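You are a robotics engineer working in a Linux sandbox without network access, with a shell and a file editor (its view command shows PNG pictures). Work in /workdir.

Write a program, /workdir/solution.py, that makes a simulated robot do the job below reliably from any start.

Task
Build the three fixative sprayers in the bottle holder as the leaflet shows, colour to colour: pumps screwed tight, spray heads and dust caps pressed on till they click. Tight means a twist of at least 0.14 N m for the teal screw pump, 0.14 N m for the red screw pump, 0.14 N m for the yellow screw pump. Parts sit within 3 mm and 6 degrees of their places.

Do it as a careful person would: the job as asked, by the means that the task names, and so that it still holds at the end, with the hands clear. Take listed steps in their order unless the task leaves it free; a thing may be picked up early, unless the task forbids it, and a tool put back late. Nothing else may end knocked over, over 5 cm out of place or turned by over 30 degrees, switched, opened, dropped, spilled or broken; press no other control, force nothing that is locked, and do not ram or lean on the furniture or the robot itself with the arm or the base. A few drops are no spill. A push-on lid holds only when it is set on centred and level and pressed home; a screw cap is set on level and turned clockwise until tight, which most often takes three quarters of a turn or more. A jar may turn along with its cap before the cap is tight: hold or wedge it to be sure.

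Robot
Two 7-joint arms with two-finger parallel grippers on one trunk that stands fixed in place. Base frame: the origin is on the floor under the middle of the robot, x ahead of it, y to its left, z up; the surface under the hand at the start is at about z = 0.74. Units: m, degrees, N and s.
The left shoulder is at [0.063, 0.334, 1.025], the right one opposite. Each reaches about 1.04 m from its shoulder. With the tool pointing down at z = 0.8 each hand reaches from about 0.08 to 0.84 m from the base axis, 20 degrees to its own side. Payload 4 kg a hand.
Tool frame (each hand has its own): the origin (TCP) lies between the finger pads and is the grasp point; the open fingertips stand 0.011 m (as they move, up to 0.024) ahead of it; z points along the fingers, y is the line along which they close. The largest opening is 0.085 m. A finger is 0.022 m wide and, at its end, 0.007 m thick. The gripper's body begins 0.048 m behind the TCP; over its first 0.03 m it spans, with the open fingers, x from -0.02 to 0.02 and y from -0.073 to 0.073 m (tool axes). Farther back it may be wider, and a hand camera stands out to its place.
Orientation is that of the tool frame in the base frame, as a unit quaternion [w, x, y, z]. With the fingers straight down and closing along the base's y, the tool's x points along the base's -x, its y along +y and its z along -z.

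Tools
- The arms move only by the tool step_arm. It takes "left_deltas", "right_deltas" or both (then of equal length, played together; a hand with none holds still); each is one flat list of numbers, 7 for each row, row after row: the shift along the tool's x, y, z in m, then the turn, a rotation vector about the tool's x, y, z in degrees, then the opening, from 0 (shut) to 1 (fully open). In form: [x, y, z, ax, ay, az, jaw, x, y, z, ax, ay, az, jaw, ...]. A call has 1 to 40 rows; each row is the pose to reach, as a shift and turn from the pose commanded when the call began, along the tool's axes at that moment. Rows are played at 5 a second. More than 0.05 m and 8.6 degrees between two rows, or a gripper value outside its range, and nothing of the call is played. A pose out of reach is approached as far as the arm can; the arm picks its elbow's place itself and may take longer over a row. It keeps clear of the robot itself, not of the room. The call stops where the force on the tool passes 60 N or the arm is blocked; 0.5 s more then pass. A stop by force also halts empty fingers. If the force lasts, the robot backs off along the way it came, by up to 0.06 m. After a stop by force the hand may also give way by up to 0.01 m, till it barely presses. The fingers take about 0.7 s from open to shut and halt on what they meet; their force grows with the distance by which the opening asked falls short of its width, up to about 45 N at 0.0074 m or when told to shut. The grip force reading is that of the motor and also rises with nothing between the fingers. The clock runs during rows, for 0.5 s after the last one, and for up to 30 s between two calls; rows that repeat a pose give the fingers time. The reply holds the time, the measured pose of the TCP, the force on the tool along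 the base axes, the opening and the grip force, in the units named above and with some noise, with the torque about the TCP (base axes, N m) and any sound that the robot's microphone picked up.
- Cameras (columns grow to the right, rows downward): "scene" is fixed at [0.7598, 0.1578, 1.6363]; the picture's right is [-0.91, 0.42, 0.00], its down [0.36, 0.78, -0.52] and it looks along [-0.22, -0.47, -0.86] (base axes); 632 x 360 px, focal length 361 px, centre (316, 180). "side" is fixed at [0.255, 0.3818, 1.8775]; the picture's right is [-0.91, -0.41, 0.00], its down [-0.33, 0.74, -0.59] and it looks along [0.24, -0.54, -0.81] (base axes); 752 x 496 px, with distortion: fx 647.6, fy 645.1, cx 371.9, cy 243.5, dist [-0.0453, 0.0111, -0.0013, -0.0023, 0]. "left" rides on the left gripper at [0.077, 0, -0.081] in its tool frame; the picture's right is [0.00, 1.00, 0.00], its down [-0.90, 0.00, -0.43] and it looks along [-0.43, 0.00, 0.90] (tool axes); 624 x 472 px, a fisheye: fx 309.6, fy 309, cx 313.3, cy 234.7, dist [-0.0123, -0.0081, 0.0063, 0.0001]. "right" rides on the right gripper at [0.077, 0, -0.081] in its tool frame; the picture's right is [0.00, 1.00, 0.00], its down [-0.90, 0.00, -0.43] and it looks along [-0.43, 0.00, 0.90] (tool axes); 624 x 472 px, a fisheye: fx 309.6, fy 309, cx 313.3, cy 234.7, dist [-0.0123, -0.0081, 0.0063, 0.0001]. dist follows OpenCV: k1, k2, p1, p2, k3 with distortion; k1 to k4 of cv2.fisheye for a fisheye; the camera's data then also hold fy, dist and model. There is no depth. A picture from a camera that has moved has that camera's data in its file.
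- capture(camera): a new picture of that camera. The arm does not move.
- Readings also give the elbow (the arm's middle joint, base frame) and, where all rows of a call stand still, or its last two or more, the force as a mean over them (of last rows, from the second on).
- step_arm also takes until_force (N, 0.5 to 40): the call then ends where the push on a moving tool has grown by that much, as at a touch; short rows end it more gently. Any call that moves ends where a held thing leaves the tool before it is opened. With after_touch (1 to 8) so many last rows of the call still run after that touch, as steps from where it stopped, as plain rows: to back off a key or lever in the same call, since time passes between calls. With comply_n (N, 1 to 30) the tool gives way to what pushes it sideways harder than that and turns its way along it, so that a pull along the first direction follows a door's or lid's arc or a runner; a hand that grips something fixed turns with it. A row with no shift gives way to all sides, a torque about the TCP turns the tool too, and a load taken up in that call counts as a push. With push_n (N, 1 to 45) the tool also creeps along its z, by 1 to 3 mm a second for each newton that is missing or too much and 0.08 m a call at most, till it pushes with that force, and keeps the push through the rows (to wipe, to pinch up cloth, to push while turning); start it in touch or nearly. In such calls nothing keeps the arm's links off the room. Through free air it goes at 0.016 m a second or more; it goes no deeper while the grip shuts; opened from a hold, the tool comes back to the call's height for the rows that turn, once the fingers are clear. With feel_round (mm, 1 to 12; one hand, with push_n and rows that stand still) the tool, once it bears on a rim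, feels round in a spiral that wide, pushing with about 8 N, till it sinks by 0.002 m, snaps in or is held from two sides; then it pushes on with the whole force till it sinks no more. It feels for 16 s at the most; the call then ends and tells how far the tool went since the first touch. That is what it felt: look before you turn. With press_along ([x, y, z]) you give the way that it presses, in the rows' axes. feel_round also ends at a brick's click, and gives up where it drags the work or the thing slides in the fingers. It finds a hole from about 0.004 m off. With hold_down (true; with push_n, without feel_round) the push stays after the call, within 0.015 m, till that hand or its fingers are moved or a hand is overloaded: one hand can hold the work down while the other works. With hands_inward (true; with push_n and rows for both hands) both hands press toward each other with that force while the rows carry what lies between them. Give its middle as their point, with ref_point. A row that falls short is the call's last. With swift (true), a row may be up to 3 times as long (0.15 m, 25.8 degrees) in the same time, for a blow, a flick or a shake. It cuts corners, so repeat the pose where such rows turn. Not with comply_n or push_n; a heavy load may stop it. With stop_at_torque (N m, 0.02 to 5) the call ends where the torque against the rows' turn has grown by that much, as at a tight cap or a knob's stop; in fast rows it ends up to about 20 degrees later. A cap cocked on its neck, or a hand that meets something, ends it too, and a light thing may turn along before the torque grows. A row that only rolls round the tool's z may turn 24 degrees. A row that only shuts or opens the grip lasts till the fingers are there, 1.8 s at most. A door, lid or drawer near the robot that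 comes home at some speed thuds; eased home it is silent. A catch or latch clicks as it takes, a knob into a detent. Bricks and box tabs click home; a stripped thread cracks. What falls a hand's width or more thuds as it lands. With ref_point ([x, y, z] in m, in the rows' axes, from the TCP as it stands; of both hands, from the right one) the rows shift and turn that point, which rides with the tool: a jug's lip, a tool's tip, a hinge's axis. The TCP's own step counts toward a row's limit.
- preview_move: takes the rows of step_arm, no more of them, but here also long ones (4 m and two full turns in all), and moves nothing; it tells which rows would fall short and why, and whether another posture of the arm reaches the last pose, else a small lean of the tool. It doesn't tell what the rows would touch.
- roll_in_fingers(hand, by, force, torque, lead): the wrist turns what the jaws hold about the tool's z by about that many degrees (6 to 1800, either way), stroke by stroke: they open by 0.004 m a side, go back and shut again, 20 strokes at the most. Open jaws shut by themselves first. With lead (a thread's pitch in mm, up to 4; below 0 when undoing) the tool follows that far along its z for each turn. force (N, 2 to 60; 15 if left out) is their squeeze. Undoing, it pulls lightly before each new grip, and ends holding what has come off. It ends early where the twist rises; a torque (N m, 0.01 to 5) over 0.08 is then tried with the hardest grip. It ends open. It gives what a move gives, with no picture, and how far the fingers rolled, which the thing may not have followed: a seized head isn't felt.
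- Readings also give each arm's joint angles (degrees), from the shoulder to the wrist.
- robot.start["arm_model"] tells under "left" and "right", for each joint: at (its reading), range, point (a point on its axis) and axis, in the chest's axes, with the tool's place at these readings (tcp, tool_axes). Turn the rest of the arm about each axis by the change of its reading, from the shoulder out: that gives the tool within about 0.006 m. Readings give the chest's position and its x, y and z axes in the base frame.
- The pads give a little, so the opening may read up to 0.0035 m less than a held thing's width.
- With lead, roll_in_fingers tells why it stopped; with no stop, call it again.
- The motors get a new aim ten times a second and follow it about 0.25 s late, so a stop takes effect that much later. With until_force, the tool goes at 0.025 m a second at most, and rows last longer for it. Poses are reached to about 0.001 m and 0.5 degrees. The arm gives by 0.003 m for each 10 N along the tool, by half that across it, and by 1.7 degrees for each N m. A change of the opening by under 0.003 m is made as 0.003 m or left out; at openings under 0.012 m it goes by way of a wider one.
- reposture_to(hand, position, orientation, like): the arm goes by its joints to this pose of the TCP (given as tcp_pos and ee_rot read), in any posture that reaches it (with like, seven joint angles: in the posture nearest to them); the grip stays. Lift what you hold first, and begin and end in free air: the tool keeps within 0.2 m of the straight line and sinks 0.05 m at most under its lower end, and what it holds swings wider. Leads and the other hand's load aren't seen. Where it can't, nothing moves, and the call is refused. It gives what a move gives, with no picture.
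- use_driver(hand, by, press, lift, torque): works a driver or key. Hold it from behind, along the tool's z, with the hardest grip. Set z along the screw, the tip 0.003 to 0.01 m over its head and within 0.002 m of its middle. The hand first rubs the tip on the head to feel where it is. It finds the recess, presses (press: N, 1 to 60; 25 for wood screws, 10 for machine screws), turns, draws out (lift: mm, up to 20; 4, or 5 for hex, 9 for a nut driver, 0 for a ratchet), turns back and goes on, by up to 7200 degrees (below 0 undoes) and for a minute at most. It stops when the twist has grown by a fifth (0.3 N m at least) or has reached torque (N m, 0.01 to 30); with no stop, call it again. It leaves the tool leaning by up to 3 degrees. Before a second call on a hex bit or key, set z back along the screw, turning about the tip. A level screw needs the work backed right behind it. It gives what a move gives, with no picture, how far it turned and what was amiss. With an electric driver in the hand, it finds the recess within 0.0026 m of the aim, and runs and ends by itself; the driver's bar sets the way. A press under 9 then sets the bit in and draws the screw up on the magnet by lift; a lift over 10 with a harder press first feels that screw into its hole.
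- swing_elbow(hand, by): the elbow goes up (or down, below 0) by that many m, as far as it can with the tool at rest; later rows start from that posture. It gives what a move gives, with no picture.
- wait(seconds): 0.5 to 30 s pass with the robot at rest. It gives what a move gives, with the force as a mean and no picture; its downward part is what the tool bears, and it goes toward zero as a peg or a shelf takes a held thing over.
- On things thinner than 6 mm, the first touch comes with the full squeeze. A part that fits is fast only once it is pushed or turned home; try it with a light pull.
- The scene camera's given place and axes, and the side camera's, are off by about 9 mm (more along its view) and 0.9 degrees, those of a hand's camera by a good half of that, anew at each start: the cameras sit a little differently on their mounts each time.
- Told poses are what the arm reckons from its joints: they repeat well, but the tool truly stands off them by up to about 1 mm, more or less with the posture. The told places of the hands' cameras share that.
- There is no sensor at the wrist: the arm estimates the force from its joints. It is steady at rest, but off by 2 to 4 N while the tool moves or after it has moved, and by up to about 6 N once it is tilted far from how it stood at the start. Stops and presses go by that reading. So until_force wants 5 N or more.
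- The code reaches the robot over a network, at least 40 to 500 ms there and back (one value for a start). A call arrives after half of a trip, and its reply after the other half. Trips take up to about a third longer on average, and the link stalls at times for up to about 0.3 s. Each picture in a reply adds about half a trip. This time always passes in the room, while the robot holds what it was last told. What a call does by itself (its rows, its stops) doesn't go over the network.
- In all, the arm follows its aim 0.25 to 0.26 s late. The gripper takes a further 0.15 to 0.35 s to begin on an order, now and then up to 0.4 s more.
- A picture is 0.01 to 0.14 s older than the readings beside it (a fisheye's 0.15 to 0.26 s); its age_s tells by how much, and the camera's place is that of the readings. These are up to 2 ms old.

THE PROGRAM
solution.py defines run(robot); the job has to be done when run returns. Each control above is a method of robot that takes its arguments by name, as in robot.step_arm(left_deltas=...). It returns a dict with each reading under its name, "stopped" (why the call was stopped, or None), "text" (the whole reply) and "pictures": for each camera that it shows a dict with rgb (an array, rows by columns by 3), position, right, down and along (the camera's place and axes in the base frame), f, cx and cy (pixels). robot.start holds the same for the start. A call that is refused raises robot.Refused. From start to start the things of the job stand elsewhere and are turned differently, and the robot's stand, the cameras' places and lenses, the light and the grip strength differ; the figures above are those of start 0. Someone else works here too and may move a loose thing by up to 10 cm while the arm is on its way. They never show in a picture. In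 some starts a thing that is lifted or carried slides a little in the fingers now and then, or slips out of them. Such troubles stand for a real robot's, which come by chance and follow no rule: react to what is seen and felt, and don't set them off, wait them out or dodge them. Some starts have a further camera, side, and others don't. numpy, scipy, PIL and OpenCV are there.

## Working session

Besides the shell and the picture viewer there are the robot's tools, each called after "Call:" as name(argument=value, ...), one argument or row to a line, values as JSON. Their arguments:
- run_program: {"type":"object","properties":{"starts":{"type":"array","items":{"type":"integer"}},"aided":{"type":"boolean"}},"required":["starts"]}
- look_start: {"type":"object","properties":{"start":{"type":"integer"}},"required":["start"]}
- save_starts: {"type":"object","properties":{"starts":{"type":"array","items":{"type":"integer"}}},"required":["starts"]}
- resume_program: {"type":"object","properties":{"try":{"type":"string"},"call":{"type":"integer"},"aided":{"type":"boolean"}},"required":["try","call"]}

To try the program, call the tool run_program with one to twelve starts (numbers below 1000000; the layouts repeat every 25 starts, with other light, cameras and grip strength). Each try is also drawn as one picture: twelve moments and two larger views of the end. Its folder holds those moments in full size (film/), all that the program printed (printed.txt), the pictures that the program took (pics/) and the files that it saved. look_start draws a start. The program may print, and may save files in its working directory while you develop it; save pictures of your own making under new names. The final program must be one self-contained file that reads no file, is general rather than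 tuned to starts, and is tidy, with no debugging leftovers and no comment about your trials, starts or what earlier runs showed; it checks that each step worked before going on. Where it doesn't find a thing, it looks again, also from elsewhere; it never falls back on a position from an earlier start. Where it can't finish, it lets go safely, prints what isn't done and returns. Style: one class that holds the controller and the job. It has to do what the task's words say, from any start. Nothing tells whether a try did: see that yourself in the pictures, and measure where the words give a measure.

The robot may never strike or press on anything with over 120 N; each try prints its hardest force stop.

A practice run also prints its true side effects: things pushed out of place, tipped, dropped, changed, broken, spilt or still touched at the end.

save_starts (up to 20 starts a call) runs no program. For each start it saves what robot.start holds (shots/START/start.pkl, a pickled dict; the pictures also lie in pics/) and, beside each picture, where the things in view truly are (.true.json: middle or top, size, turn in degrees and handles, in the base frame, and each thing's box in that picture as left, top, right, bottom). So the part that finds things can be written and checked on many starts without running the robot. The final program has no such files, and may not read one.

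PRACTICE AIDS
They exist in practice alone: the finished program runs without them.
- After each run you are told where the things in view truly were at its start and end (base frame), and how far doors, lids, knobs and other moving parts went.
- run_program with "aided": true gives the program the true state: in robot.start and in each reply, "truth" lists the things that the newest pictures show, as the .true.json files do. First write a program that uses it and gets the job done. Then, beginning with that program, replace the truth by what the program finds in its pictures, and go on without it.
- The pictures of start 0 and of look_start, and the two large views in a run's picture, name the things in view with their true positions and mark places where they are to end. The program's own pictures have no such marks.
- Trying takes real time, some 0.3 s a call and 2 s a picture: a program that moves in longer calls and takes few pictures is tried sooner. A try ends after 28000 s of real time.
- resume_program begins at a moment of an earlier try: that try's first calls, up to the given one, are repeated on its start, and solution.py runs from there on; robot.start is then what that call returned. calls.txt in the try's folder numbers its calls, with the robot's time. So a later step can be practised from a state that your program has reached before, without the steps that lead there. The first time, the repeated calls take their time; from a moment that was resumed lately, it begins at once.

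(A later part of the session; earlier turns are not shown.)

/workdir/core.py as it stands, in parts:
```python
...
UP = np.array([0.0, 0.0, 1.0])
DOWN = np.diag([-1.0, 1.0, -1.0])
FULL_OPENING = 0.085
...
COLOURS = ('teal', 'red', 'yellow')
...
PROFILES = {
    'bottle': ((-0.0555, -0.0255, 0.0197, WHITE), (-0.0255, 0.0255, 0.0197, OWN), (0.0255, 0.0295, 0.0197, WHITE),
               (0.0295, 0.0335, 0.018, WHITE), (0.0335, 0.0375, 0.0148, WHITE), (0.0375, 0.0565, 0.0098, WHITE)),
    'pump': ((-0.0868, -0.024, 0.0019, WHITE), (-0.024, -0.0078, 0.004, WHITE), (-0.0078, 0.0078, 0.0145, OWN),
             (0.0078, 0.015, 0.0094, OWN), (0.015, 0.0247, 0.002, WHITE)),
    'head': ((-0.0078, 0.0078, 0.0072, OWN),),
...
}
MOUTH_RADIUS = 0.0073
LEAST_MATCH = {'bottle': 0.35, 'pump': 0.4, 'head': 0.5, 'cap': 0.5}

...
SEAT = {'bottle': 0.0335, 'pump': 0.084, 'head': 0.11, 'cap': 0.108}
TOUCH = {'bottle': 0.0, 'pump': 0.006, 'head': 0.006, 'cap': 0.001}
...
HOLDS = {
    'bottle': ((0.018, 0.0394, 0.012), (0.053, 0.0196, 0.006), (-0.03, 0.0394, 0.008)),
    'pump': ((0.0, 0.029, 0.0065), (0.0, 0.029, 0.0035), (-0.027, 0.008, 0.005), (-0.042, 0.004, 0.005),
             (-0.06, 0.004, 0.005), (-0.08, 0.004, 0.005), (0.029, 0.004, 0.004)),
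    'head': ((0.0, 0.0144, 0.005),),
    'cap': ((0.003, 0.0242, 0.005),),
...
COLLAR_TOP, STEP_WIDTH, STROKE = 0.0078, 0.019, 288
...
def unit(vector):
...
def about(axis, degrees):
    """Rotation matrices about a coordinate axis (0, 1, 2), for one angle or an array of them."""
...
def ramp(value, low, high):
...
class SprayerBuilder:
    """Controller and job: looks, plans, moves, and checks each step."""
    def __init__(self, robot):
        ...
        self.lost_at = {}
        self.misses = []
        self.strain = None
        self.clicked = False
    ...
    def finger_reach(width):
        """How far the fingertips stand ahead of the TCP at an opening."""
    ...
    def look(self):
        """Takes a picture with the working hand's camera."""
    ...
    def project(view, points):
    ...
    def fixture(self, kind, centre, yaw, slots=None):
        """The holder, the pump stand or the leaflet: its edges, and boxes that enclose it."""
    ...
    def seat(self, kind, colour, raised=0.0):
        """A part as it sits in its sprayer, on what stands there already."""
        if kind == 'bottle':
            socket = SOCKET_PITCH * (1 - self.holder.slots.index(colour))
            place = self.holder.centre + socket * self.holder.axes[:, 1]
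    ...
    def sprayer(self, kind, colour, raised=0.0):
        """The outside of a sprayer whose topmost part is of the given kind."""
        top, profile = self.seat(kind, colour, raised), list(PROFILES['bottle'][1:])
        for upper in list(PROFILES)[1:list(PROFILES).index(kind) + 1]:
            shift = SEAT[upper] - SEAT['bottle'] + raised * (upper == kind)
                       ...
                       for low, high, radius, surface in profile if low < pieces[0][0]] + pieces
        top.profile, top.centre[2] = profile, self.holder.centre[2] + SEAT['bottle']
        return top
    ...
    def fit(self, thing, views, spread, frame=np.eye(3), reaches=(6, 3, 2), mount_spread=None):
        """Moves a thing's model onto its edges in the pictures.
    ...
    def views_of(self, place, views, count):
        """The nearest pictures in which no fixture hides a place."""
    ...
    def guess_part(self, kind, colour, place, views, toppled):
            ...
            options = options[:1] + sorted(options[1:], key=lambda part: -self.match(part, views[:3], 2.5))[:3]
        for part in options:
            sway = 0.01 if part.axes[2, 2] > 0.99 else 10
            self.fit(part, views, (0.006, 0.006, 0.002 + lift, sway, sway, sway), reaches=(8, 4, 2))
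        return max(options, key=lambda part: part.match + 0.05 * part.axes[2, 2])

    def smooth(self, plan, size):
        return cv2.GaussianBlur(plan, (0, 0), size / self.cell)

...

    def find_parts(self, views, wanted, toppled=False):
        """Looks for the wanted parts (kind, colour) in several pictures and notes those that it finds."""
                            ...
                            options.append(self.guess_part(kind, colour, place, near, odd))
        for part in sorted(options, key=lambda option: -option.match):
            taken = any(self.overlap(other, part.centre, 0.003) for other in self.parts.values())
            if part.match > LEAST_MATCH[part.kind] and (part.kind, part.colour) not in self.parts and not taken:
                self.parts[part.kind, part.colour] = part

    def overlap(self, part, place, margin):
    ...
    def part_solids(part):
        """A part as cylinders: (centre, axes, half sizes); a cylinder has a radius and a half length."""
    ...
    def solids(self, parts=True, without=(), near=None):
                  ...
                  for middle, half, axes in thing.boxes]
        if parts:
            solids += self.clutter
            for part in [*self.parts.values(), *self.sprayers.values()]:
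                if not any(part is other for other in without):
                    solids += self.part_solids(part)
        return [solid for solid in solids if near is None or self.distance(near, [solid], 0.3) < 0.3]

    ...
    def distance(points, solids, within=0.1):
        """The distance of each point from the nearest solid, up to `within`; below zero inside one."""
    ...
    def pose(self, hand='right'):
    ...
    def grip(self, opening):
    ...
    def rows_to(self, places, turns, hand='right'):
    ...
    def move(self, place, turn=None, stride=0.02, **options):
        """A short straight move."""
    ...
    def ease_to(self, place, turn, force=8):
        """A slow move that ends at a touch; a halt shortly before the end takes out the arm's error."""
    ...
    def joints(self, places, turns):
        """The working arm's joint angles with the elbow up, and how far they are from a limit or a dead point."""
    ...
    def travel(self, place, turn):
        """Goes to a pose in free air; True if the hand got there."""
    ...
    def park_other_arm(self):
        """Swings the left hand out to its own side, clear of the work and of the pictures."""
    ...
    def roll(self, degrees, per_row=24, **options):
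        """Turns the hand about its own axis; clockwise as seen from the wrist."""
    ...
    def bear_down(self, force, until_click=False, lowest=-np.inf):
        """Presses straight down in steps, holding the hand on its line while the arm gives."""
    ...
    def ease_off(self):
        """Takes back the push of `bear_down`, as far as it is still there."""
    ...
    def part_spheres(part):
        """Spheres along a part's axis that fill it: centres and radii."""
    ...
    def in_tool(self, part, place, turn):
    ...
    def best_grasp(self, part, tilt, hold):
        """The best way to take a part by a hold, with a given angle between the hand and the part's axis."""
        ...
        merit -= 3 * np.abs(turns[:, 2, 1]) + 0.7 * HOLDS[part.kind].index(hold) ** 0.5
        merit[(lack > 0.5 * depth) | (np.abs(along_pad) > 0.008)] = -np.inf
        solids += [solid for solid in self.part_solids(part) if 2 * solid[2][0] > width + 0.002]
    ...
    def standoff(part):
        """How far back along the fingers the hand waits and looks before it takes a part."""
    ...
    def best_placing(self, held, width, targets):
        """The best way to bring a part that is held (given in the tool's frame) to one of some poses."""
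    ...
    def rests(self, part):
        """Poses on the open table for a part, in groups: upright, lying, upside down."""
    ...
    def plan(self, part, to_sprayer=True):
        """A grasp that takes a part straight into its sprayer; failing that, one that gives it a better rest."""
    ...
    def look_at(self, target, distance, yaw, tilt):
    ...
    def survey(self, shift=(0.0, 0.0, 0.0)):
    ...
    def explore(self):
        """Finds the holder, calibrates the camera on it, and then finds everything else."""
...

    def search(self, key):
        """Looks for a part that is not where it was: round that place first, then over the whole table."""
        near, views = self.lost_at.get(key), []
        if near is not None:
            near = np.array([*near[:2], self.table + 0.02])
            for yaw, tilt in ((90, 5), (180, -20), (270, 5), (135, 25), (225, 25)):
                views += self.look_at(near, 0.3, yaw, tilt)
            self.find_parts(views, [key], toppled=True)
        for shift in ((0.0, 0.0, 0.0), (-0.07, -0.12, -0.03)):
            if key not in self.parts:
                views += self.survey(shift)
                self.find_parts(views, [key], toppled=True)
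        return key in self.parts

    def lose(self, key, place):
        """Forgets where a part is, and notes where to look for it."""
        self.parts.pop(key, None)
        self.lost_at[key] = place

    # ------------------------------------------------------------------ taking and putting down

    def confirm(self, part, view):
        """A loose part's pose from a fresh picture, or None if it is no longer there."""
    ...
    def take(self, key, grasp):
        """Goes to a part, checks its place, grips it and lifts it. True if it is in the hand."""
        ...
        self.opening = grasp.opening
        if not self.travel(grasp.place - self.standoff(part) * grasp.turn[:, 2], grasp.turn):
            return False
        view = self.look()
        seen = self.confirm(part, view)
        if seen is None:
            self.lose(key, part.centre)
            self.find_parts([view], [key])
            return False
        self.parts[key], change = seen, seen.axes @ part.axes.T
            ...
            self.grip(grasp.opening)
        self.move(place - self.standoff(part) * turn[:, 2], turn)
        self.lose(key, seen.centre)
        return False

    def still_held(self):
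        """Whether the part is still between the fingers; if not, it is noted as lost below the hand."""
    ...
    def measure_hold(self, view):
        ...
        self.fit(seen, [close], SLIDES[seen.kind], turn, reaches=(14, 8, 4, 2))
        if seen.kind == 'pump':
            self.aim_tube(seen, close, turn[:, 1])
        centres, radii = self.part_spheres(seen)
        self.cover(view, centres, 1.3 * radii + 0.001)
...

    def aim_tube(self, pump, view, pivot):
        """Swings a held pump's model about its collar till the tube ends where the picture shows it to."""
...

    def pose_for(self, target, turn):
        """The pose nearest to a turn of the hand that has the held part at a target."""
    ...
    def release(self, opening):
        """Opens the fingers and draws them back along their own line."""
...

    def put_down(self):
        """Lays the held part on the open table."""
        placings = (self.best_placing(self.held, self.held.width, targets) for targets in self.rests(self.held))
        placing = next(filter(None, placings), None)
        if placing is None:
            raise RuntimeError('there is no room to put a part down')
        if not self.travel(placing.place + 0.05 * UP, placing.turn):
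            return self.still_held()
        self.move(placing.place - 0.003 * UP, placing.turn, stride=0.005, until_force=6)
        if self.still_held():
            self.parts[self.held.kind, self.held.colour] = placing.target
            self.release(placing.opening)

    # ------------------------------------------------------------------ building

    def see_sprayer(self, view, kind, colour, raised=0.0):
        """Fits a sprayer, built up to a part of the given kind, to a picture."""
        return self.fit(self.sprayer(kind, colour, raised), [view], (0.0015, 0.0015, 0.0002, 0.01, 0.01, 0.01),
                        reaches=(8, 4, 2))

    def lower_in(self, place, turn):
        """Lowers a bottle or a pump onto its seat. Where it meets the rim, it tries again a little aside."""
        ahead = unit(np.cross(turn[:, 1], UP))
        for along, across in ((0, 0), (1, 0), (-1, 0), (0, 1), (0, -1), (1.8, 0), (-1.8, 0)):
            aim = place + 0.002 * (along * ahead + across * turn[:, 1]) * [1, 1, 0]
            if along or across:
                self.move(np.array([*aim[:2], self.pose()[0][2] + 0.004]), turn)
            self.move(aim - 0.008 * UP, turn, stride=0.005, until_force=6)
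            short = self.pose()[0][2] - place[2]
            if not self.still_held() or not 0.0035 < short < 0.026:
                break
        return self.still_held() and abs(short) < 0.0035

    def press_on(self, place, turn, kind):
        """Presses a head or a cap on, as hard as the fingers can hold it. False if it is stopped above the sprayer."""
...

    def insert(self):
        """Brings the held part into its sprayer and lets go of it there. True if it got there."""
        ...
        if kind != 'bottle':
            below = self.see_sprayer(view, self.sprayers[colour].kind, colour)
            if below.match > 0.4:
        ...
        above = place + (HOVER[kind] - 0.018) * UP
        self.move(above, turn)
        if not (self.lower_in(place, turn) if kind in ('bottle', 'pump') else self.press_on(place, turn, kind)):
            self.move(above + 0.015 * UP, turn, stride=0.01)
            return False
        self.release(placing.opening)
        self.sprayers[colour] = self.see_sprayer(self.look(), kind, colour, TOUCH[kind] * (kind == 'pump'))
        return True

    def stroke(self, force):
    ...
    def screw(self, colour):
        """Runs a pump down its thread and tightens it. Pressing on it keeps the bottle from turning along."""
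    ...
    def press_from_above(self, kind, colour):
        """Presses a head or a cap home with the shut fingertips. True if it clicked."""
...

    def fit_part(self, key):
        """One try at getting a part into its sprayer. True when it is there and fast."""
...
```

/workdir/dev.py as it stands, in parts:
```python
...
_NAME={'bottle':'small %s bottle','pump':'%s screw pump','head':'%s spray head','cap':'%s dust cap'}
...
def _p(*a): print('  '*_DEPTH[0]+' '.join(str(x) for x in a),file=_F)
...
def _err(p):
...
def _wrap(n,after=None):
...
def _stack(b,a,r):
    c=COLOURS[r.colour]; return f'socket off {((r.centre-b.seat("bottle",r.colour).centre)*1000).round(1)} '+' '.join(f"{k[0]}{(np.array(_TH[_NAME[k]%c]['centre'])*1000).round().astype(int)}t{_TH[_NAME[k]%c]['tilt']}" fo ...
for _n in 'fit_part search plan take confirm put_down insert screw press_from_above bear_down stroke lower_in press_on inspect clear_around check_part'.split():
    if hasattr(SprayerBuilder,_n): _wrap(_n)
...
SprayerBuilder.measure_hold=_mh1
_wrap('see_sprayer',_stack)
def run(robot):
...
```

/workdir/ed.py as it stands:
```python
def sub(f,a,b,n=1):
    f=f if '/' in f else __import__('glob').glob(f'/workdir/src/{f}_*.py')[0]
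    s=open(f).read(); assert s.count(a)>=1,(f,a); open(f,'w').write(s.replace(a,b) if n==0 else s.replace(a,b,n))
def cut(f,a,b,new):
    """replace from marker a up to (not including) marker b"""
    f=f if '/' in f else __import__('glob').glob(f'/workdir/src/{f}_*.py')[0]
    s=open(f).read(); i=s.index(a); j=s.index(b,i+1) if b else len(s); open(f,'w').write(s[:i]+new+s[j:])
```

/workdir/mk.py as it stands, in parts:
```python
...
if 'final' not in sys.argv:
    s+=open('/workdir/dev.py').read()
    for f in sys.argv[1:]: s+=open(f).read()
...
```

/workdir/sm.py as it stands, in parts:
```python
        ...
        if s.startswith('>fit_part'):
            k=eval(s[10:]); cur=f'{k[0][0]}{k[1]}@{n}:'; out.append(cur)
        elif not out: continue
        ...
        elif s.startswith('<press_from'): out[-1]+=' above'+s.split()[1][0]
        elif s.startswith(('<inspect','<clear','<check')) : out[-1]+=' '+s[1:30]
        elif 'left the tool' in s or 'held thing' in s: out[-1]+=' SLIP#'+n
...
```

```bash
cd /workdir && cat > tside.py <<'EOF'
from pv import *
import re
ims=[]
for run in ('021_start0','021_start13'):
    b,P=load(run); T=open(f'runs/{run}/dev.txt').read()
    m=re.search(r'holder \[([^\]]*)\] (\([^)]*\))',T); b.holder=b.fixture('holder',[float(x) for x in m.group(1).split()],0,eval(m.group(2))); b.table=b.holder.centre[2]-0.03
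    b.sprayers[1]=b.seat('bottle',1)
    for m in re.finditer(r"SIDE \('(\w+)', 1\)((?:\n\s*#.*)*)",T):
        for i in map(int,re.findall(r'PIC (\d+)',m.group(2))):
            v=mkview(b,P[i]); s=b.see_sprayer(v,m.group(1),1); c=(b.project(v,b.seat('pump',1).centre)*3).astype(int)
            im=np.pad(draw(b,v,[s],3),((300,300),(300,300),(0,0)))[c[1]+300-200:c[1]+300+200,c[0]+300-110:c[0]+300+110]; ims.append(im)
            print(run,i,m.group(1),[f'{k[0]}{r} {b.see_sprayer(v,k,1,r*.001).match:.2f}' for k,r in (('bottle',0),('pump',6),('pump',0),('head',6),('head',0),('cap',4),('cap',0))])
save('m1.png',M(ims,8))
EOF
python3 tside.py
```

```text
021_start0 19 bottle ['b0 0.93', 'p6 0.48', 'p0 0.48', 'h6 0.39', 'h0 0.47', 'c4 0.47', 'c0 0.48']
021_start0 20 bottle ['b0 0.91', 'p6 0.43', 'p0 0.44', 'h6 0.37', 'h0 0.43', 'c4 0.44', 'c0 0.44']
021_start0 31 pump ['b0 0.56', 'p6 0.57', 'p0 0.83', 'h6 0.63', 'h0 0.71', 'c4 0.64', 'c0 0.64']
021_start0 32 pump ['b0 0.51', 'p6 0.55', 'p0 0.83', 'h6 0.63', 'h0 0.70', 'c4 0.63', 'c0 0.64']
021_start0 42 head ['b0 0.53', 'p6 0.53', 'p0 0.72', 'h6 0.65', 'h0 0.88', 'c4 0.64', 'c0 0.64']
021_start0 43 head ['b0 0.51', 'p6 0.54', 'p0 0.72', 'h6 0.68', 'h0 0.85', 'c4 0.64', 'c0 0.65']
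021_start0 53 cap ['b0 0.52', 'p6 0.53', 'p0 0.64', 'h6 0.60', 'h0 0.63', 'c4 0.73', 'c0 0.85']
021_start0 54 cap ['b0 0.44', 'p6 0.53', 'p0 0.63', 'h6 0.60', 'h0 0.61', 'c4 0.72', 'c0 0.81']
021_start13 19 bottle ['b0 0.87', 'p6 0.44', 'p0 0.43', 'h6 0.35', 'h0 0.42', 'c4 0.42', 'c0 0.43']
021_start13 20 bottle ['b0 0.87', 'p6 0.42', 'p0 0.43', 'h6 0.37', 'h0 0.42', 'c4 0.42', 'c0 0.43']
021_start13 41 pump ['b0 0.61', 'p6 0.59', 'p0 0.87', 'h6 0.66', 'h0 0.75', 'c4 0.67', 'c0 0.67']
021_start13 42 pump ['b0 0.50', 'p6 0.56', 'p0 0.85', 'h6 0.65', 'h0 0.71', 'c4 0.64', 'c0 0.65']
021_start13 59 head ['b0 0.54', 'p6 0.55', 'p0 0.75', 'h6 0.68', 'h0 0.89', 'c4 0.66', 'c0 0.66']
021_start13 60 head ['b0 0.50', 'p6 0.50', 'p0 0.69', 'h6 0.65', 'h0 0.83', 'c4 0.62', 'c0 0.62']
021_start13 75 cap ['b0 0.53', 'p6 0.56', 'p0 0.66', 'h6 0.61', 'h0 0.65', 'c4 0.77', 'c0 0.89']
021_start13 76 cap ['b0 0.42', 'p6 0.52', 'p0 0.62', 'h6 0.59', 'h0 0.60', 'c4 0.68', 'c0 0.83']
```

View /workdir/m1.png

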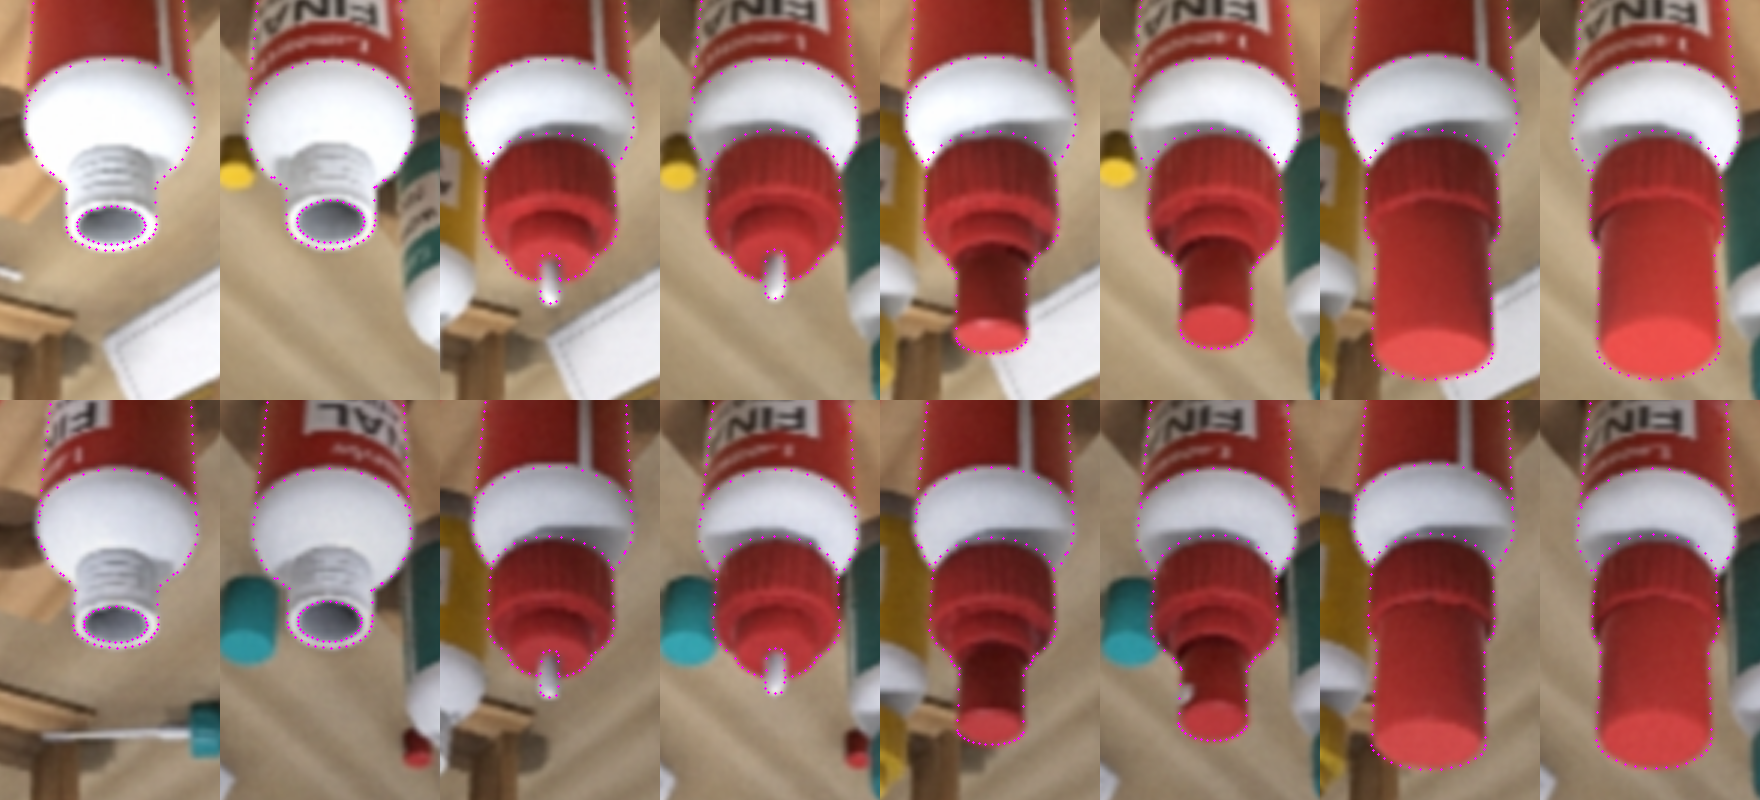

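```bash
cd /workdir && ./seg.sh 021_start5 345 391 | grep -v "step 2 " | cut -c1-110; ./seg.sh 021_start5 505 519 | cut -c1-130
```

```text
#345 step 6 pn12 719.4 [0.6003 -0.3744 0.8858] F [-1.6 1.1 12.7] Tz -0.04 w 0.0192 
#346 step 6 pn12 723.7 [0.6008 -0.3751 0.8856] F [-2.5 1.8 11.6] Tz -0.18 w 0.0197 
#347 step 4 725.0 [0.6 -0.3763 0.8858] F [-0.9 1.1 1.9] Tz -0.3 w 0.0197 
<stroke -0.11 
#348 step 4 726.8 [0.5992 -0.3762 0.8852] F [1.1 0.7 -0.8] Tz -0.24 w 0.0351 
#350 step 7 730.6 [0.6 -0.3767 0.891] F [0.5 -0.5 0.1] Tz -0.21 w 0.0351 
#351 step 7 733.7 [0.5998 -0.3762 0.8913] F [-0.9 0.9 -0.7] Tz -0.03 w 0.0351 
#353 step 4 736.6 [0.5992 -0.3757 0.8864] F [-0.7 -0.2 0.9] Tz 0.0 w 0.0192 
>stroke 40
>bear_down 40
<bear_down None 
#362 step 6 pn40 746.2 [0.5989 -0.3759 0.8853] F [4.4 3.7 35.7] Tz -0.06 w 0.0197 
#363 step 6 pn40 748.0 [0.599 -0.3759 0.8853] F [2.4 3.3 40.3] Tz 0.11 w 0.0197 
#364 step 6 pn40 749.8 [0.5989 -0.3754 0.8852] F [-0.7 4.0 41.2] Tz 0.05 w 0.0197 
#365 step 6 pn40 751.6 [0.5993 -0.3748 0.8852] F [-0.3 6.0 38.9] Tz -0.07 w 0.0197 
#366 step 6 pn40 753.5 [0.6 -0.3747 0.8852] F [-0.8 6.9 42.0] Tz 0.05 w 0.0197 
#367 step 6 pn40 755.4 [0.6001 -0.3755 0.8853] F [-3.2 3.8 42.2] Tz -0.03 w 0.0197 
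#368 step 4 756.7 [0.6003 -0.3758 0.8857] F [-0.5 -1.6 3.3] Tz -0.11 w 0.0197 
<stroke 0.0 
#369 step 4 758.5 [0.5992 -0.3756 0.8847] F [-0.5 -0.1 0.5] Tz -0.11 w 0.0348 
#371 step 7 762.3 [0.5998 -0.3765 0.8912] F [-0.3 0.4 -0.9] Tz -0.15 w 0.0348 
#372 step 7 765.4 [0.5998 -0.3757 0.8914] F [-0.8 -0.1 -1.1] Tz -0.14 w 0.0348 
#373 step 3 uf8 766.6 [0.5994 -0.3766 0.8867] F [-1.0 2.0 -1.4] Tz -0.08 w 0.0348 
#374 step 4 768.5 [0.5994 -0.3766 0.8868] F [-1.3 1.9 -1.1] Tz -0.07 w 0.0192 
>stroke 40
>bear_down 40
<bear_down None 
#382 step 6 pn40 777.5 [0.6 -0.3771 0.8854] F [1.7 3.4 38.8] Tz 0.05 w 0.0197 
#383 step 6 pn40 779.3 [0.5988 -0.3761 0.8852] F [-4.5 2.6 42.0] Tz 0.07 w 0.0197 
#384 step 6 pn40 781.1 [0.5993 -0.3753 0.8854] F [-6.7 5.8 41.3] Tz -0.03 w 0.0197 
#385 step 6 pn40 783.5 [0.5994 -0.3739 0.885] F [-5.6 5.3 39.9] Tz 0.18 w 0.0197 
#386 step 6 pn40 785.3 [0.6005 -0.3737 0.8851] F [-5.1 5.9 38.5] Tz 0.19 w 0.0197 
#387 step 6 pn40 787.1 [0.6012 -0.3748 0.8853] F [-3.3 5.1 39.6] Tz 0.03 w 0.0197 
#388 step 4 788.5 [0.6012 -0.3761 0.8855] F [0.3 0.7 2.5] Tz -0.16 w 0.0197 
<stroke 0.0925 
#389 step 4 790.7 [0.6012 -0.376 0.8856] F [-0.3 0.3 0.0] Tz -0.29 w 0.0351 
#390 step 4 792.0 [0.6012 -0.376 0.8855] F [-0.3 0.3 0.0] Tz -0.29 w 0.0351 
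#391 step 4 793.4 [0.5993 -0.376 0.9335] F [-1.2 -0.2 -0.9] Tz -0.08 w 0.0351 
<screw True 
<fit_part True 
>fit_part ('head' 0)
>plan head0 [0.6312 0.0153 0.7463] ax [-0. -0. 1.] m 1.00 | err [ 0.2 -1.7 -1.7] tilt 0/0
<plan pose [0.6312 0.0153 0.7668] z [ 0. 0. -1.] x [0.87 0.5 0. ] w 0.014 open 0.032 gap 0.016 True 
>take
#505 PIC 49
EXPECT [-0.0009 0. 0.0231] [ 0.007 0. -1. ] cap0 [ 0.6012 -0.2062 0.9277] ax [ 0. -0. 1.] m 0.89 | err [ 1.2 -0.2 -2.3] tilt 0/0
>measure_hold .
<measure_hold True [-0.0015 0.0005 0.0232] [ 0.007 0. -1. ] cap0 [ 0.6008 -0.2068 0.9276] ax [ 0. -0. 1.] m 0.89 | err [ 0.8 -0.8 
>see_sprayer . head 0
<see_sprayer head0 [ 0.601 -0.2061 0.8022] ax [-0. 0. 1.] m 0.66 | err [ 1. -0.1 -77.8] tilt 0/1 socket off [ 1. -0.1 0. ] b[ 600 
#506 step 2 962.6 [0.6021 -0.206 0.9331] F [-0.5 -0.4 0.0] Tz -0.14 w 0.0243 
>press_on [ 0.6021 -0.2052 0.9009] . cap
#507 step 6 uf6 964.3 [0.6015 -0.2053 0.9109] F [-0.9 0.1 -0.6] Tz -0.12 w 0.0243 
#508 step 3 uf6 965.5 [0.6026 -0.2052 0.9041] F [0.0 -0.4 -1.9] Tz -0.06 w 0.0243 
>bear_down 28
#509 step 2 966.5 [0.6024 -0.2054 0.902] F [0.3 0.1 -1.4] Tz -0.08 w 0.0243 
#510 step 2 967.4 [0.6023 -0.2042 0.8999] F [0.6 0.3 -0.8] Tz -0.12 w 0.0243 
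#511 step 2 968.4 [0.6036 -0.2059 0.8998] F [-0.2 0.8 3.3] Tz -0.11 w 0.0243 
#512 step 2 969.4 [0.6024 -0.2052 0.8996] F [-1.9 -0.3 4.6] Tz -0.11 w 0.0243 
#513 step 2 970.3 [0.6028 -0.2054 0.8996] F [-2.5 0.2 7.2] Tz -0.1 w 0.0243 
#514 step 2 971.3 [0.6023 -0.2051 0.8994] F [-3.7 -1.5 10.6] Tz -0.1 w 0.0243 
#515 step 2 972.2 [0.6031 -0.2051 0.8993] F [-2.9 -0.4 12.8] Tz -0.1 w 0.0243 
#516 step 2 973.2 [0.6026 -0.205 0.8985] F [-3.6 -0.3 15.5] Tz -0.07 w 0.0243 ['heard: snap']
<bear_down None 
#517 step 4 974.6 [0.6029 -0.2049 0.8986] F [-0.9 -0.2 -0.7] Tz -0.06 w 0.0243 
<press_on True 
#518 step 4 976.3 [0.6024 -0.2048 0.8985] F [-0.9 -0.6 -0.5] Tz -0.11 w 0.0424 
#519 step 7 978.3 [0.6018 -0.2042 0.9587] F [-0.2 -0.2 -0.6] Tz -0.28 w 0.0424 
```

```bash
cd /workdir && cat > e3.py <<'EOF'
from ed import *
cut('g','    def search(','    def lose(','''    def search(self, key):
        """Looks for a part that is not where it was: round that place first, then over the whole table."""
        near, views = self.lost_at.get(key), []
        if near is not None:
            near = np.array([*near[:2], self.table + 0.02])
            for yaw, tilt in ((90, 5), (180, -20), (270, 5), (135, 25), (225, 25)):
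                views += self.look_at(near, 0.3, yaw, tilt)
            moved = [other for other, part in self.parts.items() if np.linalg.norm(part.centre - near) < 0.15
                     and self.match(part, self.views_of(part.centre, views, 4)) < LEAST_MATCH[part.kind]]
            self.find_parts(views, [key, *moved], toppled=True, margin=0.2)
            if key not in self.parts and np.linalg.norm((near - self.seat(*key).centre)[:2]) < 0.04:
                self.inspect(*key)
        for shift, margin in (((0.0, 0.0, 0.0), 0.1), ((-0.07, -0.12, -0.03), 0.0)):
            if key not in self.parts and not self.on_sprayer(*key):
                views += self.survey(shift)
                loose = [(kind, key[1]) for kind in PROFILES if not self.on_sprayer(kind, key[1])]
                self.find_parts(views, loose, toppled=True, margin=margin)
        return key in self.parts

''')
sub('d',"def find_parts(self, views, wanted, toppled=False):","def find_parts(self, views, wanted, toppled=False, margin=0.0):")
sub('d',"""        for part in sorted(options, key=lambda option: -option.match):
            taken = any(self.overlap(other, part.centre, 0.003) for other in self.parts.values())
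            if part.match > LEAST_MATCH[part.kind] and (part.kind, part.colour) not in self.parts and not taken:
""","""        for part in options:
            part.match -= 0.15 * sum(other.kind == part.kind and np.linalg.norm(other.centre - part.centre) < 0.01
                                     for other in self.refuted)
        for part in sorted(options, key=lambda option: -option.match):
            taken = any(self.overlap(other, part.centre, 0.003) for other in self.parts.values())
            if part.match > LEAST_MATCH[part.kind] + margin and (part.kind, part.colour) not in self.parts and not taken:
""")
sub('b',"        self.misses = []\n","        self.refuted = []\n        self.misses = []\n")
sub('d',"""        if parts:
            solids += self.clutter
            for part in [*self.parts.values(), *self.sprayers.values()]:
                if not any(part is other for other in without):
                    solids += self.part_solids(part)
""","""        solids += self.clutter * parts
        for part in [*self.sprayers.values()] + [*self.parts.values()] * parts:
            if not any(part is other for other in without):
                solids += self.part_solids(part)
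""")
sub('f',"        merit[(lack > 0.5 * depth)","""        for key, missed in self.misses:
            if key == (part.kind, part.colour):
                merit -= 3 * ramp(np.sum(turns * missed, axis=(1, 2)), 2.2, 2.9)
        merit[(lack > 0.5 * depth)""")
sub('g',"""            self.lose(key, part.centre)
            self.find_parts([view], [key])
""","""            self.refuted.append(part)
            self.lose(key, part.centre)
""")
sub('g',"""        self.move(place - self.standoff(part) * turn[:, 2], turn)
        self.lose(key, seen.centre)
""","""        self.move(place - self.standoff(part) * turn[:, 2], turn)
        self.misses.append((key, turn))
        self.lose(key, seen.centre)
""")
sub('g',"""        if not self.travel(grasp.place - self.standoff(part) * grasp.turn[:, 2], grasp.turn):
            return False
""","""        if not self.travel(grasp.place - self.standoff(part) * grasp.turn[:, 2], grasp.turn):
            self.misses.append((key, grasp.turn))
            return False
""")
sub('g',"""        if seen.kind == 'pump':
            self.aim_tube(seen, close, turn[:, 1])
""","")
cut('g','    def aim_tube(','    def pose_for(','')
cut('g','    def put_down(','    # ------------------------------------------------------------------ building','''    def put_down(self):
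        """Lays the held part on the open table."""
        for targets in self.rests(self.held):
            placing = self.best_placing(self.held, self.held.width, targets)
            if placing and self.travel(placing.place + 0.05 * UP, placing.turn):
                self.move(placing.place - 0.003 * UP, placing.turn, stride=0.005, until_force=6)
                if self.still_held():
                    self.parts[self.held.kind, self.held.colour] = placing.target
                    self.release(placing.opening)
            if not self.still_held():
                return
        self.let_go()

    def let_go(self):
        """Lowers the held part onto whatever is below it, and only then opens the fingers."""
        key, (place, turn) = (self.held.kind, self.held.colour), self.pose()
        self.move(np.array([*place[:2], self.table + 0.02]), turn, stride=0.005, until_force=6)
        self.lose(key, self.pose()[0])
        self.release(self.held.width + 0.012)

    def make_room(self, part):
        """Carries the nearest loose neighbour of a part that cannot be gripped to the open table."""
        gaps = {key: self.distance(self.part_spheres(other)[0], self.part_solids(part)).min()
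                for key, other in self.parts.items() if other is not part}
        for key in sorted(gaps, key=gaps.get):
            grasp = gaps[key] < 0.08 and self.plan(self.parts[key], to_sprayer=False)
            if grasp:
                if self.take(key, grasp):
                    self.put_down()
                return
        self.lose((part.kind, part.colour), part.centre)

''')
cut('g','    def see_sprayer(','    def press_on(','''    def see_sprayer(self, views, kind, colour, raised=0.0):
        """Fits a sprayer, built up to a part of the given kind, to pictures."""
        return self.fit(self.sprayer(kind, colour, raised), views, (0.0015, 0.0015, 0.0002, 0.01, 0.01, 0.01),
                        reaches=(8, 4, 2))

    def on_sprayer(self, kind, colour):
        return colour in self.sprayers and ORDER.index(self.sprayers[colour].kind) >= ORDER.index(kind)

    def inspect(self, kind, colour):
        """Looks at a sprayer from the side and notes whether a part is on it. True if that part is home."""
        below = ORDER[max(0, ORDER.index(kind) - 1)]
        states = [(kind, 0.0), (kind, max(0.004, TOUCH[kind])), (below, 0.0)]
        views, state, match = [], None, 0.0
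        for yaw in (300, 60, 270, 90):
            views += self.look_at(self.seat(kind, colour).centre * [1, 1, 0] + (self.table + 0.13) * UP, 0.2, yaw, 32)
            if views:
                match, state = max((self.see_sprayer(views, k, colour, raised).match, (k, raised)) for k, raised in states)
                if len(views) > 1 or (match > 0.65 and state[0] == kind):
                    break
        if state is None:
            return False
        if kind == 'bottle' and match < 0.45:
            self.sprayers.pop(colour, None)
        else:
            self.sprayers[colour] = self.sprayer(state[0], colour, state[1])
        if not self.on_sprayer(kind, colour):
            self.lost_at[kind, colour] = self.seat(kind, colour).centre
        return self.on_sprayer(kind, colour) and state[1] == 0

    def lower_in(self, place, turn, above):
        """Lowers a bottle or a pump onto its seat. Where it meets a rim, it tries again a little aside."""
        ahead, across = unit(np.cross(turn[:, 1], UP)), unit(turn[:, 1] * [1, 1, 0])

        def lower(start, end):
            self.move(start, turn)
            self.move(end - 0.008 * UP, turn, stride=0.005, until_force=6)
            return self.pose()[0][2] - place[2] if self.still_held() else 0.0

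        short = lower(above, place)
        for aside in (0.007 * ahead, -0.007 * ahead):
            if short > 0.03:
                self.move(np.array([*self.pose()[0][:2], above[2]]), turn)
                short = lower(above + aside, place)
        for aside in 0.002 * np.array([ahead, -ahead, across, -across, 1.8 * ahead, -1.8 * ahead]):
            if 0.0035 < short < 0.03:
                short = lower(place + aside + (short + 0.004) * UP, place + aside)
        return self.still_held() and short < 0.0035

''')
sub('g',"below = self.see_sprayer(view, self.sprayers[colour].kind, colour)","below = self.see_sprayer([view], self.sprayers[colour].kind, colour)")
sub('g',"""        self.move(above, turn)
        if not (self.lower_in(place, turn) if kind in ('bottle', 'pump') else self.press_on(place, turn, kind)):
            self.move(above + 0.015 * UP, turn, stride=0.01)
            return False
        self.release(placing.opening)
        self.sprayers[colour] = self.see_sprayer(self.look(), kind, colour, TOUCH[kind] * (kind == 'pump'))
        return True
""","""        if not (self.lower_in if kind in ('bottle', 'pump') else self.press_on)(place, turn, above):
            self.move(above + 0.015 * UP, turn, stride=0.01)
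            return False
        self.sprayers[colour] = self.sprayer(kind, colour, TOUCH[kind])
        self.release(placing.opening)
        return True
""")
cut('g','    def press_on(','    def insert(','''    def press_on(self, place, turn, above):
        """Presses a head or a cap on, as hard as the fingers can hold it. False if it is stopped too high."""
        self.move(above, turn)
        self.clicked = False
        if not self.ease_to(place + 0.003 * UP, turn, 6):
            return False
        self.bear_down(28, until_click=True, lowest=place[2] - TOUCH[self.held.kind] - 0.003)
        self.ease_off()
        return self.still_held()

''')
cut('g','    def fit_part(',None,'''    def fetch(self, key):
        """Finds a part and takes it to its sprayer, or else to a place where it is easier to grip."""
        if key not in self.parts and not self.search(key):
            return
        grasp = self.plan(self.parts[key])
        if grasp is None:
            self.make_room(self.parts[key])
        elif self.take(key, grasp) and not (grasp.direct and self.insert()) and self.still_held():
            self.put_down()

    def fit_part(self, kind, colour):
        """One try at getting a part into its sprayer. True when it is home and fast."""
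        self.clicked = False
        if not self.on_sprayer(kind, colour):
            self.fetch((kind, colour))
        if not self.on_sprayer(kind, colour):
            return False
        if self.inspect(kind, colour) and (kind == 'bottle' or (kind != 'pump' and self.clicked)):
            return True
        if kind == 'bottle' or not self.on_sprayer(kind, colour):
            return False
        fast = self.screw(colour) if kind == 'pump' else self.press_from_above(kind, colour)
        return self.inspect(kind, colour) and fast

    def build(self):
        """Follows the leaflet: all bottles, then the pumps, the spray heads and the dust caps."""
        self.park_other_arm()
        self.explore()
        for step, kind in enumerate(ORDER):
            for tries in (5, 5):
                for colour in range(3):
                    ready = step == 0 or (ORDER[step - 1], colour) in self.done
                    if ready and (kind, colour) not in self.done and any(self.fit_part(kind, colour) for _ in range(tries)):
                        self.done.add((kind, colour))

    def finish(self):
        """Empties the hand and takes it clear of the work."""
        if self.still_held():
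            self.let_go()
        self.opening = FULL_OPENING
        self.travel(self.shoulder + [0.42, 0.0, 0.03], about(2, 180) @ DOWN)

    def run(self):
        for action in (self.build, self.finish):
            try:
                action()
            except (RuntimeError, self.robot.Refused) as error:
                print('Stopped:', error)
        missing = [f'{COLOURS[colour]} {kind}' for kind in ORDER for colour in range(3) if (kind, colour) not in self.done]
        print('Not done: ' + ', '.join(missing) if missing else 'All three sprayers are built.')
''')
sub('a',"MOUTH_RADIUS = 0.0073\n","ORDER = tuple(PROFILES)\nMOUTH_RADIUS = 0.0073\n")
sub('c',"list(PROFILES)[1:list(PROFILES).index(kind) + 1]","ORDER[1:ORDER.index(kind) + 1]")
sub('c',"        if kind == 'bottle':\n            socket =","        if kind == 'bottle' or colour not in self.sprayers:\n            socket =")
sub('c',"top.profile, top.centre[2] = profile, self.holder.centre[2] + SEAT['bottle']","top.profile, top.centre[2] = profile, self.holder.centre[2] + SEAT['bottle'] + raised * (kind == 'bottle')")
sub('/workdir/dev.py',"_wrap('see_sprayer',_stack)","_wrap('see_sprayer',lambda b,a,r:'')\n_ss=SprayerBuilder.see_sprayer\ndef _ss2(self,v,k,c,raised=0.0):\n    r=_ss0(self,v,k,c,raised); _p(f'see {k}{c}+{raised} m {r.match:.2f}',_stack(self,None,r)); return r\nSprayerBuilder.see_sprayer=_ss2")
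sub('/workdir/dev.py',"_wrap('see_sprayer',lambda b,a,r:'')\n_ss=SprayerBuilder.see_sprayer","_ss0=SprayerBuilder.see_sprayer")
sub('/workdir/dev.py',"inspect clear_around check_part","inspect make_room let_go turn_over")
sub('/workdir/sm.py',"k=eval(s[10:]);","k=s.split()[1:];")
sub('/workdir/sm.py',"""        elif s.startswith(('<inspect','<clear','<check')) : out[-1]+=' '+s[1:30]""","""        elif s.startswith('<inspect'): out[-1]+='+' if 'True' in s else '-'
        elif s.startswith(('>make_room','>let_go','>turn_over')) : out[-1]+=' '+s.split()[0].upper()""")
EOF
python3 e3.py && cat > x_exp1.py <<'EOF'

def _yaws(b,c):
    b.robot.capture(camera='right'); y=[_TH[_NAME[k]%COLOURS[c]]['yaw'] for k in ('bottle','pump')]
    _p('YAW',y,round((y[1]-y[0]+180)%360-180,1),_TH[_NAME['pump']%COLOURS[c]]['centre'])
_st=SprayerBuilder.stroke; _C=[0]
def _st2(self,f):
    r=_st(self,f); _yaws(self,_C[0]); return r
SprayerBuilder.stroke=_st2
def _wedge(b,c,off):
    home=b.seat('bottle',c).centre
    home[2]=b.seat('pump',c).centre[2]+COLLAR_TOP+b.finger_reach(STEP_WIDTH)+0.001
    wound=about(2,STROKE/2-b.joints(home,about(2,180)@DOWN)[0][6]+180)@DOWN
    b.opening=STEP_WIDTH+0.016; b.travel(home+0.04*UP,wound); b.ease_to(home,wound); b.grip(STEP_WIDTH-0.008)
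    _p('WEDGE',off); b.bear_down(45); pl,tu=b.pose()
    b.step([b.rows_to(pl+[off,0,0],tu)]*2); b.strain.ahead=b.strain.ahead+[off,0,0]
    for i in range(6):
        if not b.roll(48,8,push_n=45,stop_at_torque=0.4): break
    b.ease_off(); b.grip(STEP_WIDTH+0.016); _yaws(b,c); b.move(home+0.05*UP)
def _lay(b,key,group):
    part=b.parts[key]; targets=b.rests(part)[group]
    best=None
    for tilt in ((45,55) if group==1 else (135,150,125)):
        g=b.best_grasp(part,tilt,HOLDS[part.kind][0])
        pl=g and b.best_placing(b.in_tool(part,g.place,g.turn),g.width,targets)
        if pl and (best is None or g.score+pl.score>best[0]): best=(g.score+pl.score,g)
    if best is None: _p('NOLAY',key,group); return False
    if not b.take(key,best[1]): return False
    pl=b.best_placing(b.held,b.held.width,targets)
    b.travel(pl.place+0.05*UP,pl.turn); b.move(pl.place-0.003*UP,pl.turn,stride=0.005,until_force=6)
    b.parts[key]=pl.target; b.release(pl.opening); return True
def _shots(b,key):
    p=b.parts[key]; _p('SHOTS',key,_err(p))
    for yaw,tilt,d in ((90,5,.3),(180,-20,.3),(270,5,.3),(135,25,.3),(225,25,.3),(90,15,.18),(180,15,.18),(270,15,.18),(20,15,.18)):
        b.look_at(p.centre,d,yaw,tilt)
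def _build(b):
    b.park_other_arm(); b.explore()
    for c in range(3): any(b.fit_part('bottle',c) for _ in range(3))
    for c in (2,):
        _C[0]=c; any(b.fit_part('pump',c) for _ in range(4))
        for off in (0,0.003,-0.003,0.005): _wedge(b,c,off)
    for key in (('head',0),('cap',1)):
        if _lay(b,key,1):
            _shots(b,key)
            b.parts[key]=b.confirm(b.parts[key],b.look()) or b.parts[key]
            if _lay(b,key,2): _shots(b,key)
SprayerBuilder.build=_build
EOF
sed -i "s/for tilt in ((45,55) if group==1 else (135,150,125))/for tilt in ((45,55) if group==1 else (135,125,115))/" x_exp1.py; python3 mk.py x_exp1.py
```

```text
1461 lines
```

Call:
run_program(
  starts=[5,14,15],
  aided=true,
)

```text
start 5: the program ran to its end; ended at 633 s after 316 calls; force stops 0; side effects: none; picture: runs/022_start5/film.png
truly, at the start (base frame, m): small teal bottle middle [0.478, -0.013, 0.796], turned 173.0 degrees; small red bottle middle [0.722, -0.101, 0.796], turned -159.0 degrees; small yellow bottle middle [0.46, -0.201, 0.796], turned 19.0 degrees; teal screw pump middle [0.695, -0.375, 0.753], turned -68.0 degrees; teal spray head middle [0.631, 0.017, 0.748], turned 174.0 degrees; teal dust cap middle [0.651, -0.645, 0.754], turned -60.0 degrees; red screw pump middle [0.477, -0.306, 0.753], turned 11.0 degrees; red spray head middle [0.663, -0.163, 0.748], turned -63.0 degrees; red dust cap middle [0.711, -0.233, 0.754], turned -129.0 degrees; yellow screw pump middle [0.702, -0.438, 0.753], turned -129.0 degrees; yellow spray head middle [0.587, 0.051, 0.748], turned -117.0 degrees; yellow dust cap middle [0.741, -0.298, 0.754], turned 175.0 degrees; pump stand middle [0.63, -0.558, 0.786], turned 0.0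 degrees; red hand rest stick middle [0.634, 0.121, 0.758], turned 0.0 degrees; dust trough middle [0.634, 0.178, 0.763], turned 0.0 degrees; grey batten rest middle [0.634, 0.21, 0.749], turned -90.0 degrees
truly, at the end (base frame, m): small teal bottle middle [0.599, -0.205, 0.804], turned 161.0 degrees; small red bottle middle [0.6, -0.29, 0.804], turned -151.0 degrees; small yellow bottle middle [0.6, -0.375, 0.804], turned -143.0 degrees; teal screw pump middle [0.695, -0.375, 0.753], turned -68.0 degrees; teal spray head middle [0.477, -0.12, 0.747], turned -153.0 degrees; teal dust cap middle [0.651, -0.645, 0.754], turned -60.0 degrees; red screw pump middle [0.477, -0.306, 0.753], turned 11.0 degrees; red spray head middle [0.663, -0.163, 0.748], turned -63.0 degrees; red dust cap middle [0.554, -0.056, 0.752], turned -106.0 degrees; yellow screw pump middle [0.6, -0.375, 0.823], turned 124.0 degrees; yellow spray head middle [0.587, 0.051, 0.748], turned -117.0 degrees; yellow dust cap middle [0.741, -0.298, 0.754], turned 175.0 degrees; pump stand middle [0.63, -0.558, 0.786], turned 0.0 degrees; ledge rail middle [0.634, 0.295, 0.766], turned 0.0 degrees; easel base middle [0.609, 0.5, 0.755], turned -90.0 degrees; top rail middle [0.634, 0.238, 0.759], turned 0.0 degrees
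Not done: teal bottle, red bottle, yellow bottle, teal pump, red pump, yellow pump, teal head, red head, yellow head, teal cap, red cap, yellow cap
calls 316 pics 57 clock 633.1 real 469 done 0

start 14: the program ran to its end; ended at 585 s after 281 calls; force stops 0; side effects: none; picture: runs/022_start14/film.png
truly, at the start (base frame, m): small teal bottle middle [0.836, -0.119, 0.796], turned 170.0 degrees; small red bottle middle [0.597, -0.077, 0.796], turned -126.0 degrees; small yellow bottle middle [0.497, -0.285, 0.796], turned 143.0 degrees; teal screw pump middle [0.516, -0.418, 0.753], turned -33.0 degrees; teal spray head middle [0.502, -0.094, 0.748], turned 113.0 degrees; teal dust cap middle [0.692, -0.477, 0.754], turned 136.0 degrees; red screw pump middle [0.663, -0.221, 0.753], turned -14.0 degrees; red spray head middle [0.519, -0.175, 0.748], turned -172.0 degrees; red dust cap middle [0.502, -0.513, 0.754], turned -30.0 degrees; yellow screw pump middle [0.468, -0.394, 0.753], turned 111.0 degrees; yellow spray head middle [0.734, -0.182, 0.748], turned 49.0 degrees; yellow dust cap middle [0.704, -0.355, 0.754], turned -123.0 degrees; pump stand middle [0.63, -0.558, 0.786], turned 0.0 degrees; red hand rest stick middle [0.634, 0.121, 0.758], turned 0.0 degrees; dust trough middle [0.634, 0.178, 0.763], turned 0.0 degrees; sprayer leaflet middle [0.87, -0.385, 0.873], turned -89.0 degrees
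truly, at the end (base frame, m): small teal bottle middle [0.6, -0.205, 0.804], turned -63.0 degrees; small red bottle middle [0.6, -0.289, 0.804], turned -116.0 degrees; small yellow bottle middle [0.6, -0.375, 0.804], turned 153.0 degrees; teal screw pump middle [0.515, -0.417, 0.753], turned -34.0 degrees; teal spray head middle [0.426, -0.122, 0.747], turned -151.0 degrees; teal dust cap middle [0.692, -0.477, 0.754], turned 136.0 degrees; red screw pump middle [0.663, -0.221, 0.753], turned -14.0 degrees; red spray head middle [0.519, -0.175, 0.748], turned -172.0 degrees; red dust cap middle [0.536, -0.422, 0.752], turned 35.0 degrees; yellow screw pump middle [0.6, -0.375, 0.823], turned -64.0 degrees; yellow spray head middle [0.734, -0.182, 0.748], turned 49.0 degrees; yellow dust cap middle [0.704, -0.355, 0.754], turned -123.0 degrees; pump stand middle [0.63, -0.558, 0.786], turned 0.0 degrees; ledge rail middle [0.634, 0.295, 0.766], turned 0.0 degrees; easel base middle [0.609, 0.5, 0.755], turned -90.0 degrees; top rail middle [0.634, 0.238, 0.759], turned 0.0 degrees
Not done: teal bottle, red bottle, yellow bottle, teal pump, red pump, yellow pump, teal head, red head, yellow head, teal cap, red cap, yellow cap
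calls 281 pics 47 clock 585.0 real 419 done 0

start 15: the program ran to its end; ended at 553 s after 286 calls; force stops 0; side effects: none; picture: runs/022_start15/film.png
truly, at the start (base frame, m): small teal bottle middle [0.718, -0.292, 0.796], turned 172.0 degrees; small red bottle middle [0.7, 0.007, 0.796], turned 89.0 degrees; small yellow bottle middle [0.716, -0.176, 0.796], turned -132.0 degrees; teal screw pump middle [0.523, -0.436, 0.753], turned 142.0 degrees; teal spray head middle [0.583, -0.134, 0.748], turned 129.0 degrees; teal dust cap middle [0.591, -0.705, 0.754], turned 22.0 degrees; red screw pump middle [0.748, -0.435, 0.754], turned 55.0 degrees; red spray head middle [0.501, -0.354, 0.748], turned -109.0 degrees; red dust cap middle [0.805, -0.606, 0.754], turned -59.0 degrees; yellow screw pump middle [0.478, -0.549, 0.753], turned -65.0 degrees; yellow spray head middle [0.736, -0.103, 0.748], turned -43.0 degrees; yellow dust cap middle [0.482, -0.313, 0.754], turned -102.0 degrees; pump stand middle [0.63, -0.608, 0.786], turned 0.0 degrees; red hand rest stick middle [0.634, 0.071, 0.758], turned 0.0 degrees; dust trough middle [0.634, 0.128, 0.763], turned 0.0 degrees; grey batten rest middle [0.635, 0.16, 0.749], turned -90.0 degrees
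truly, at the end (base frame, m): small teal bottle middle [0.6, -0.255, 0.804], turned -174.0 degrees; small red bottle middle [0.599, -0.339, 0.804], turned 88.0 degrees; small yellow bottle middle [0.6, -0.425, 0.804], turned -161.0 degrees; teal screw pump middle [0.523, -0.436, 0.753], turned 142.0 degrees; teal spray head middle [0.494, -0.15, 0.747], turned 25.0 degrees; teal dust cap middle [0.591, -0.705, 0.754], turned 22.0 degrees; red screw pump middle [0.748, -0.435, 0.754], turned 55.0 degrees; red spray head middle [0.501, -0.354, 0.748], turned -109.0 degrees; red dust cap middle [0.805, -0.606, 0.754], turned -59.0 degrees; yellow screw pump middle [0.6, -0.425, 0.823], turned -105.0 degrees; yellow spray head middle [0.736, -0.103, 0.748], turned -43.0 degrees; yellow dust cap middle [0.482, -0.313, 0.754], turned -102.0 degrees; easel base middle [0.61, 0.45, 0.755], turned -90.0 degrees; ledge rail middle [0.634, 0.245, 0.766], turned 0.0 degrees; pump stand middle [0.63, -0.608, 0.786], turned 0.0 degrees; top rail middle [0.634, 0.188, 0.759], turned 0.0 degrees
Not done: teal bottle, red bottle, yellow bottle, teal pump, red pump, yellow pump, teal head, red head, yellow head, teal cap, red cap, yellow cap
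calls 286 pics 46 clock 552.9 real 424 done 0
```

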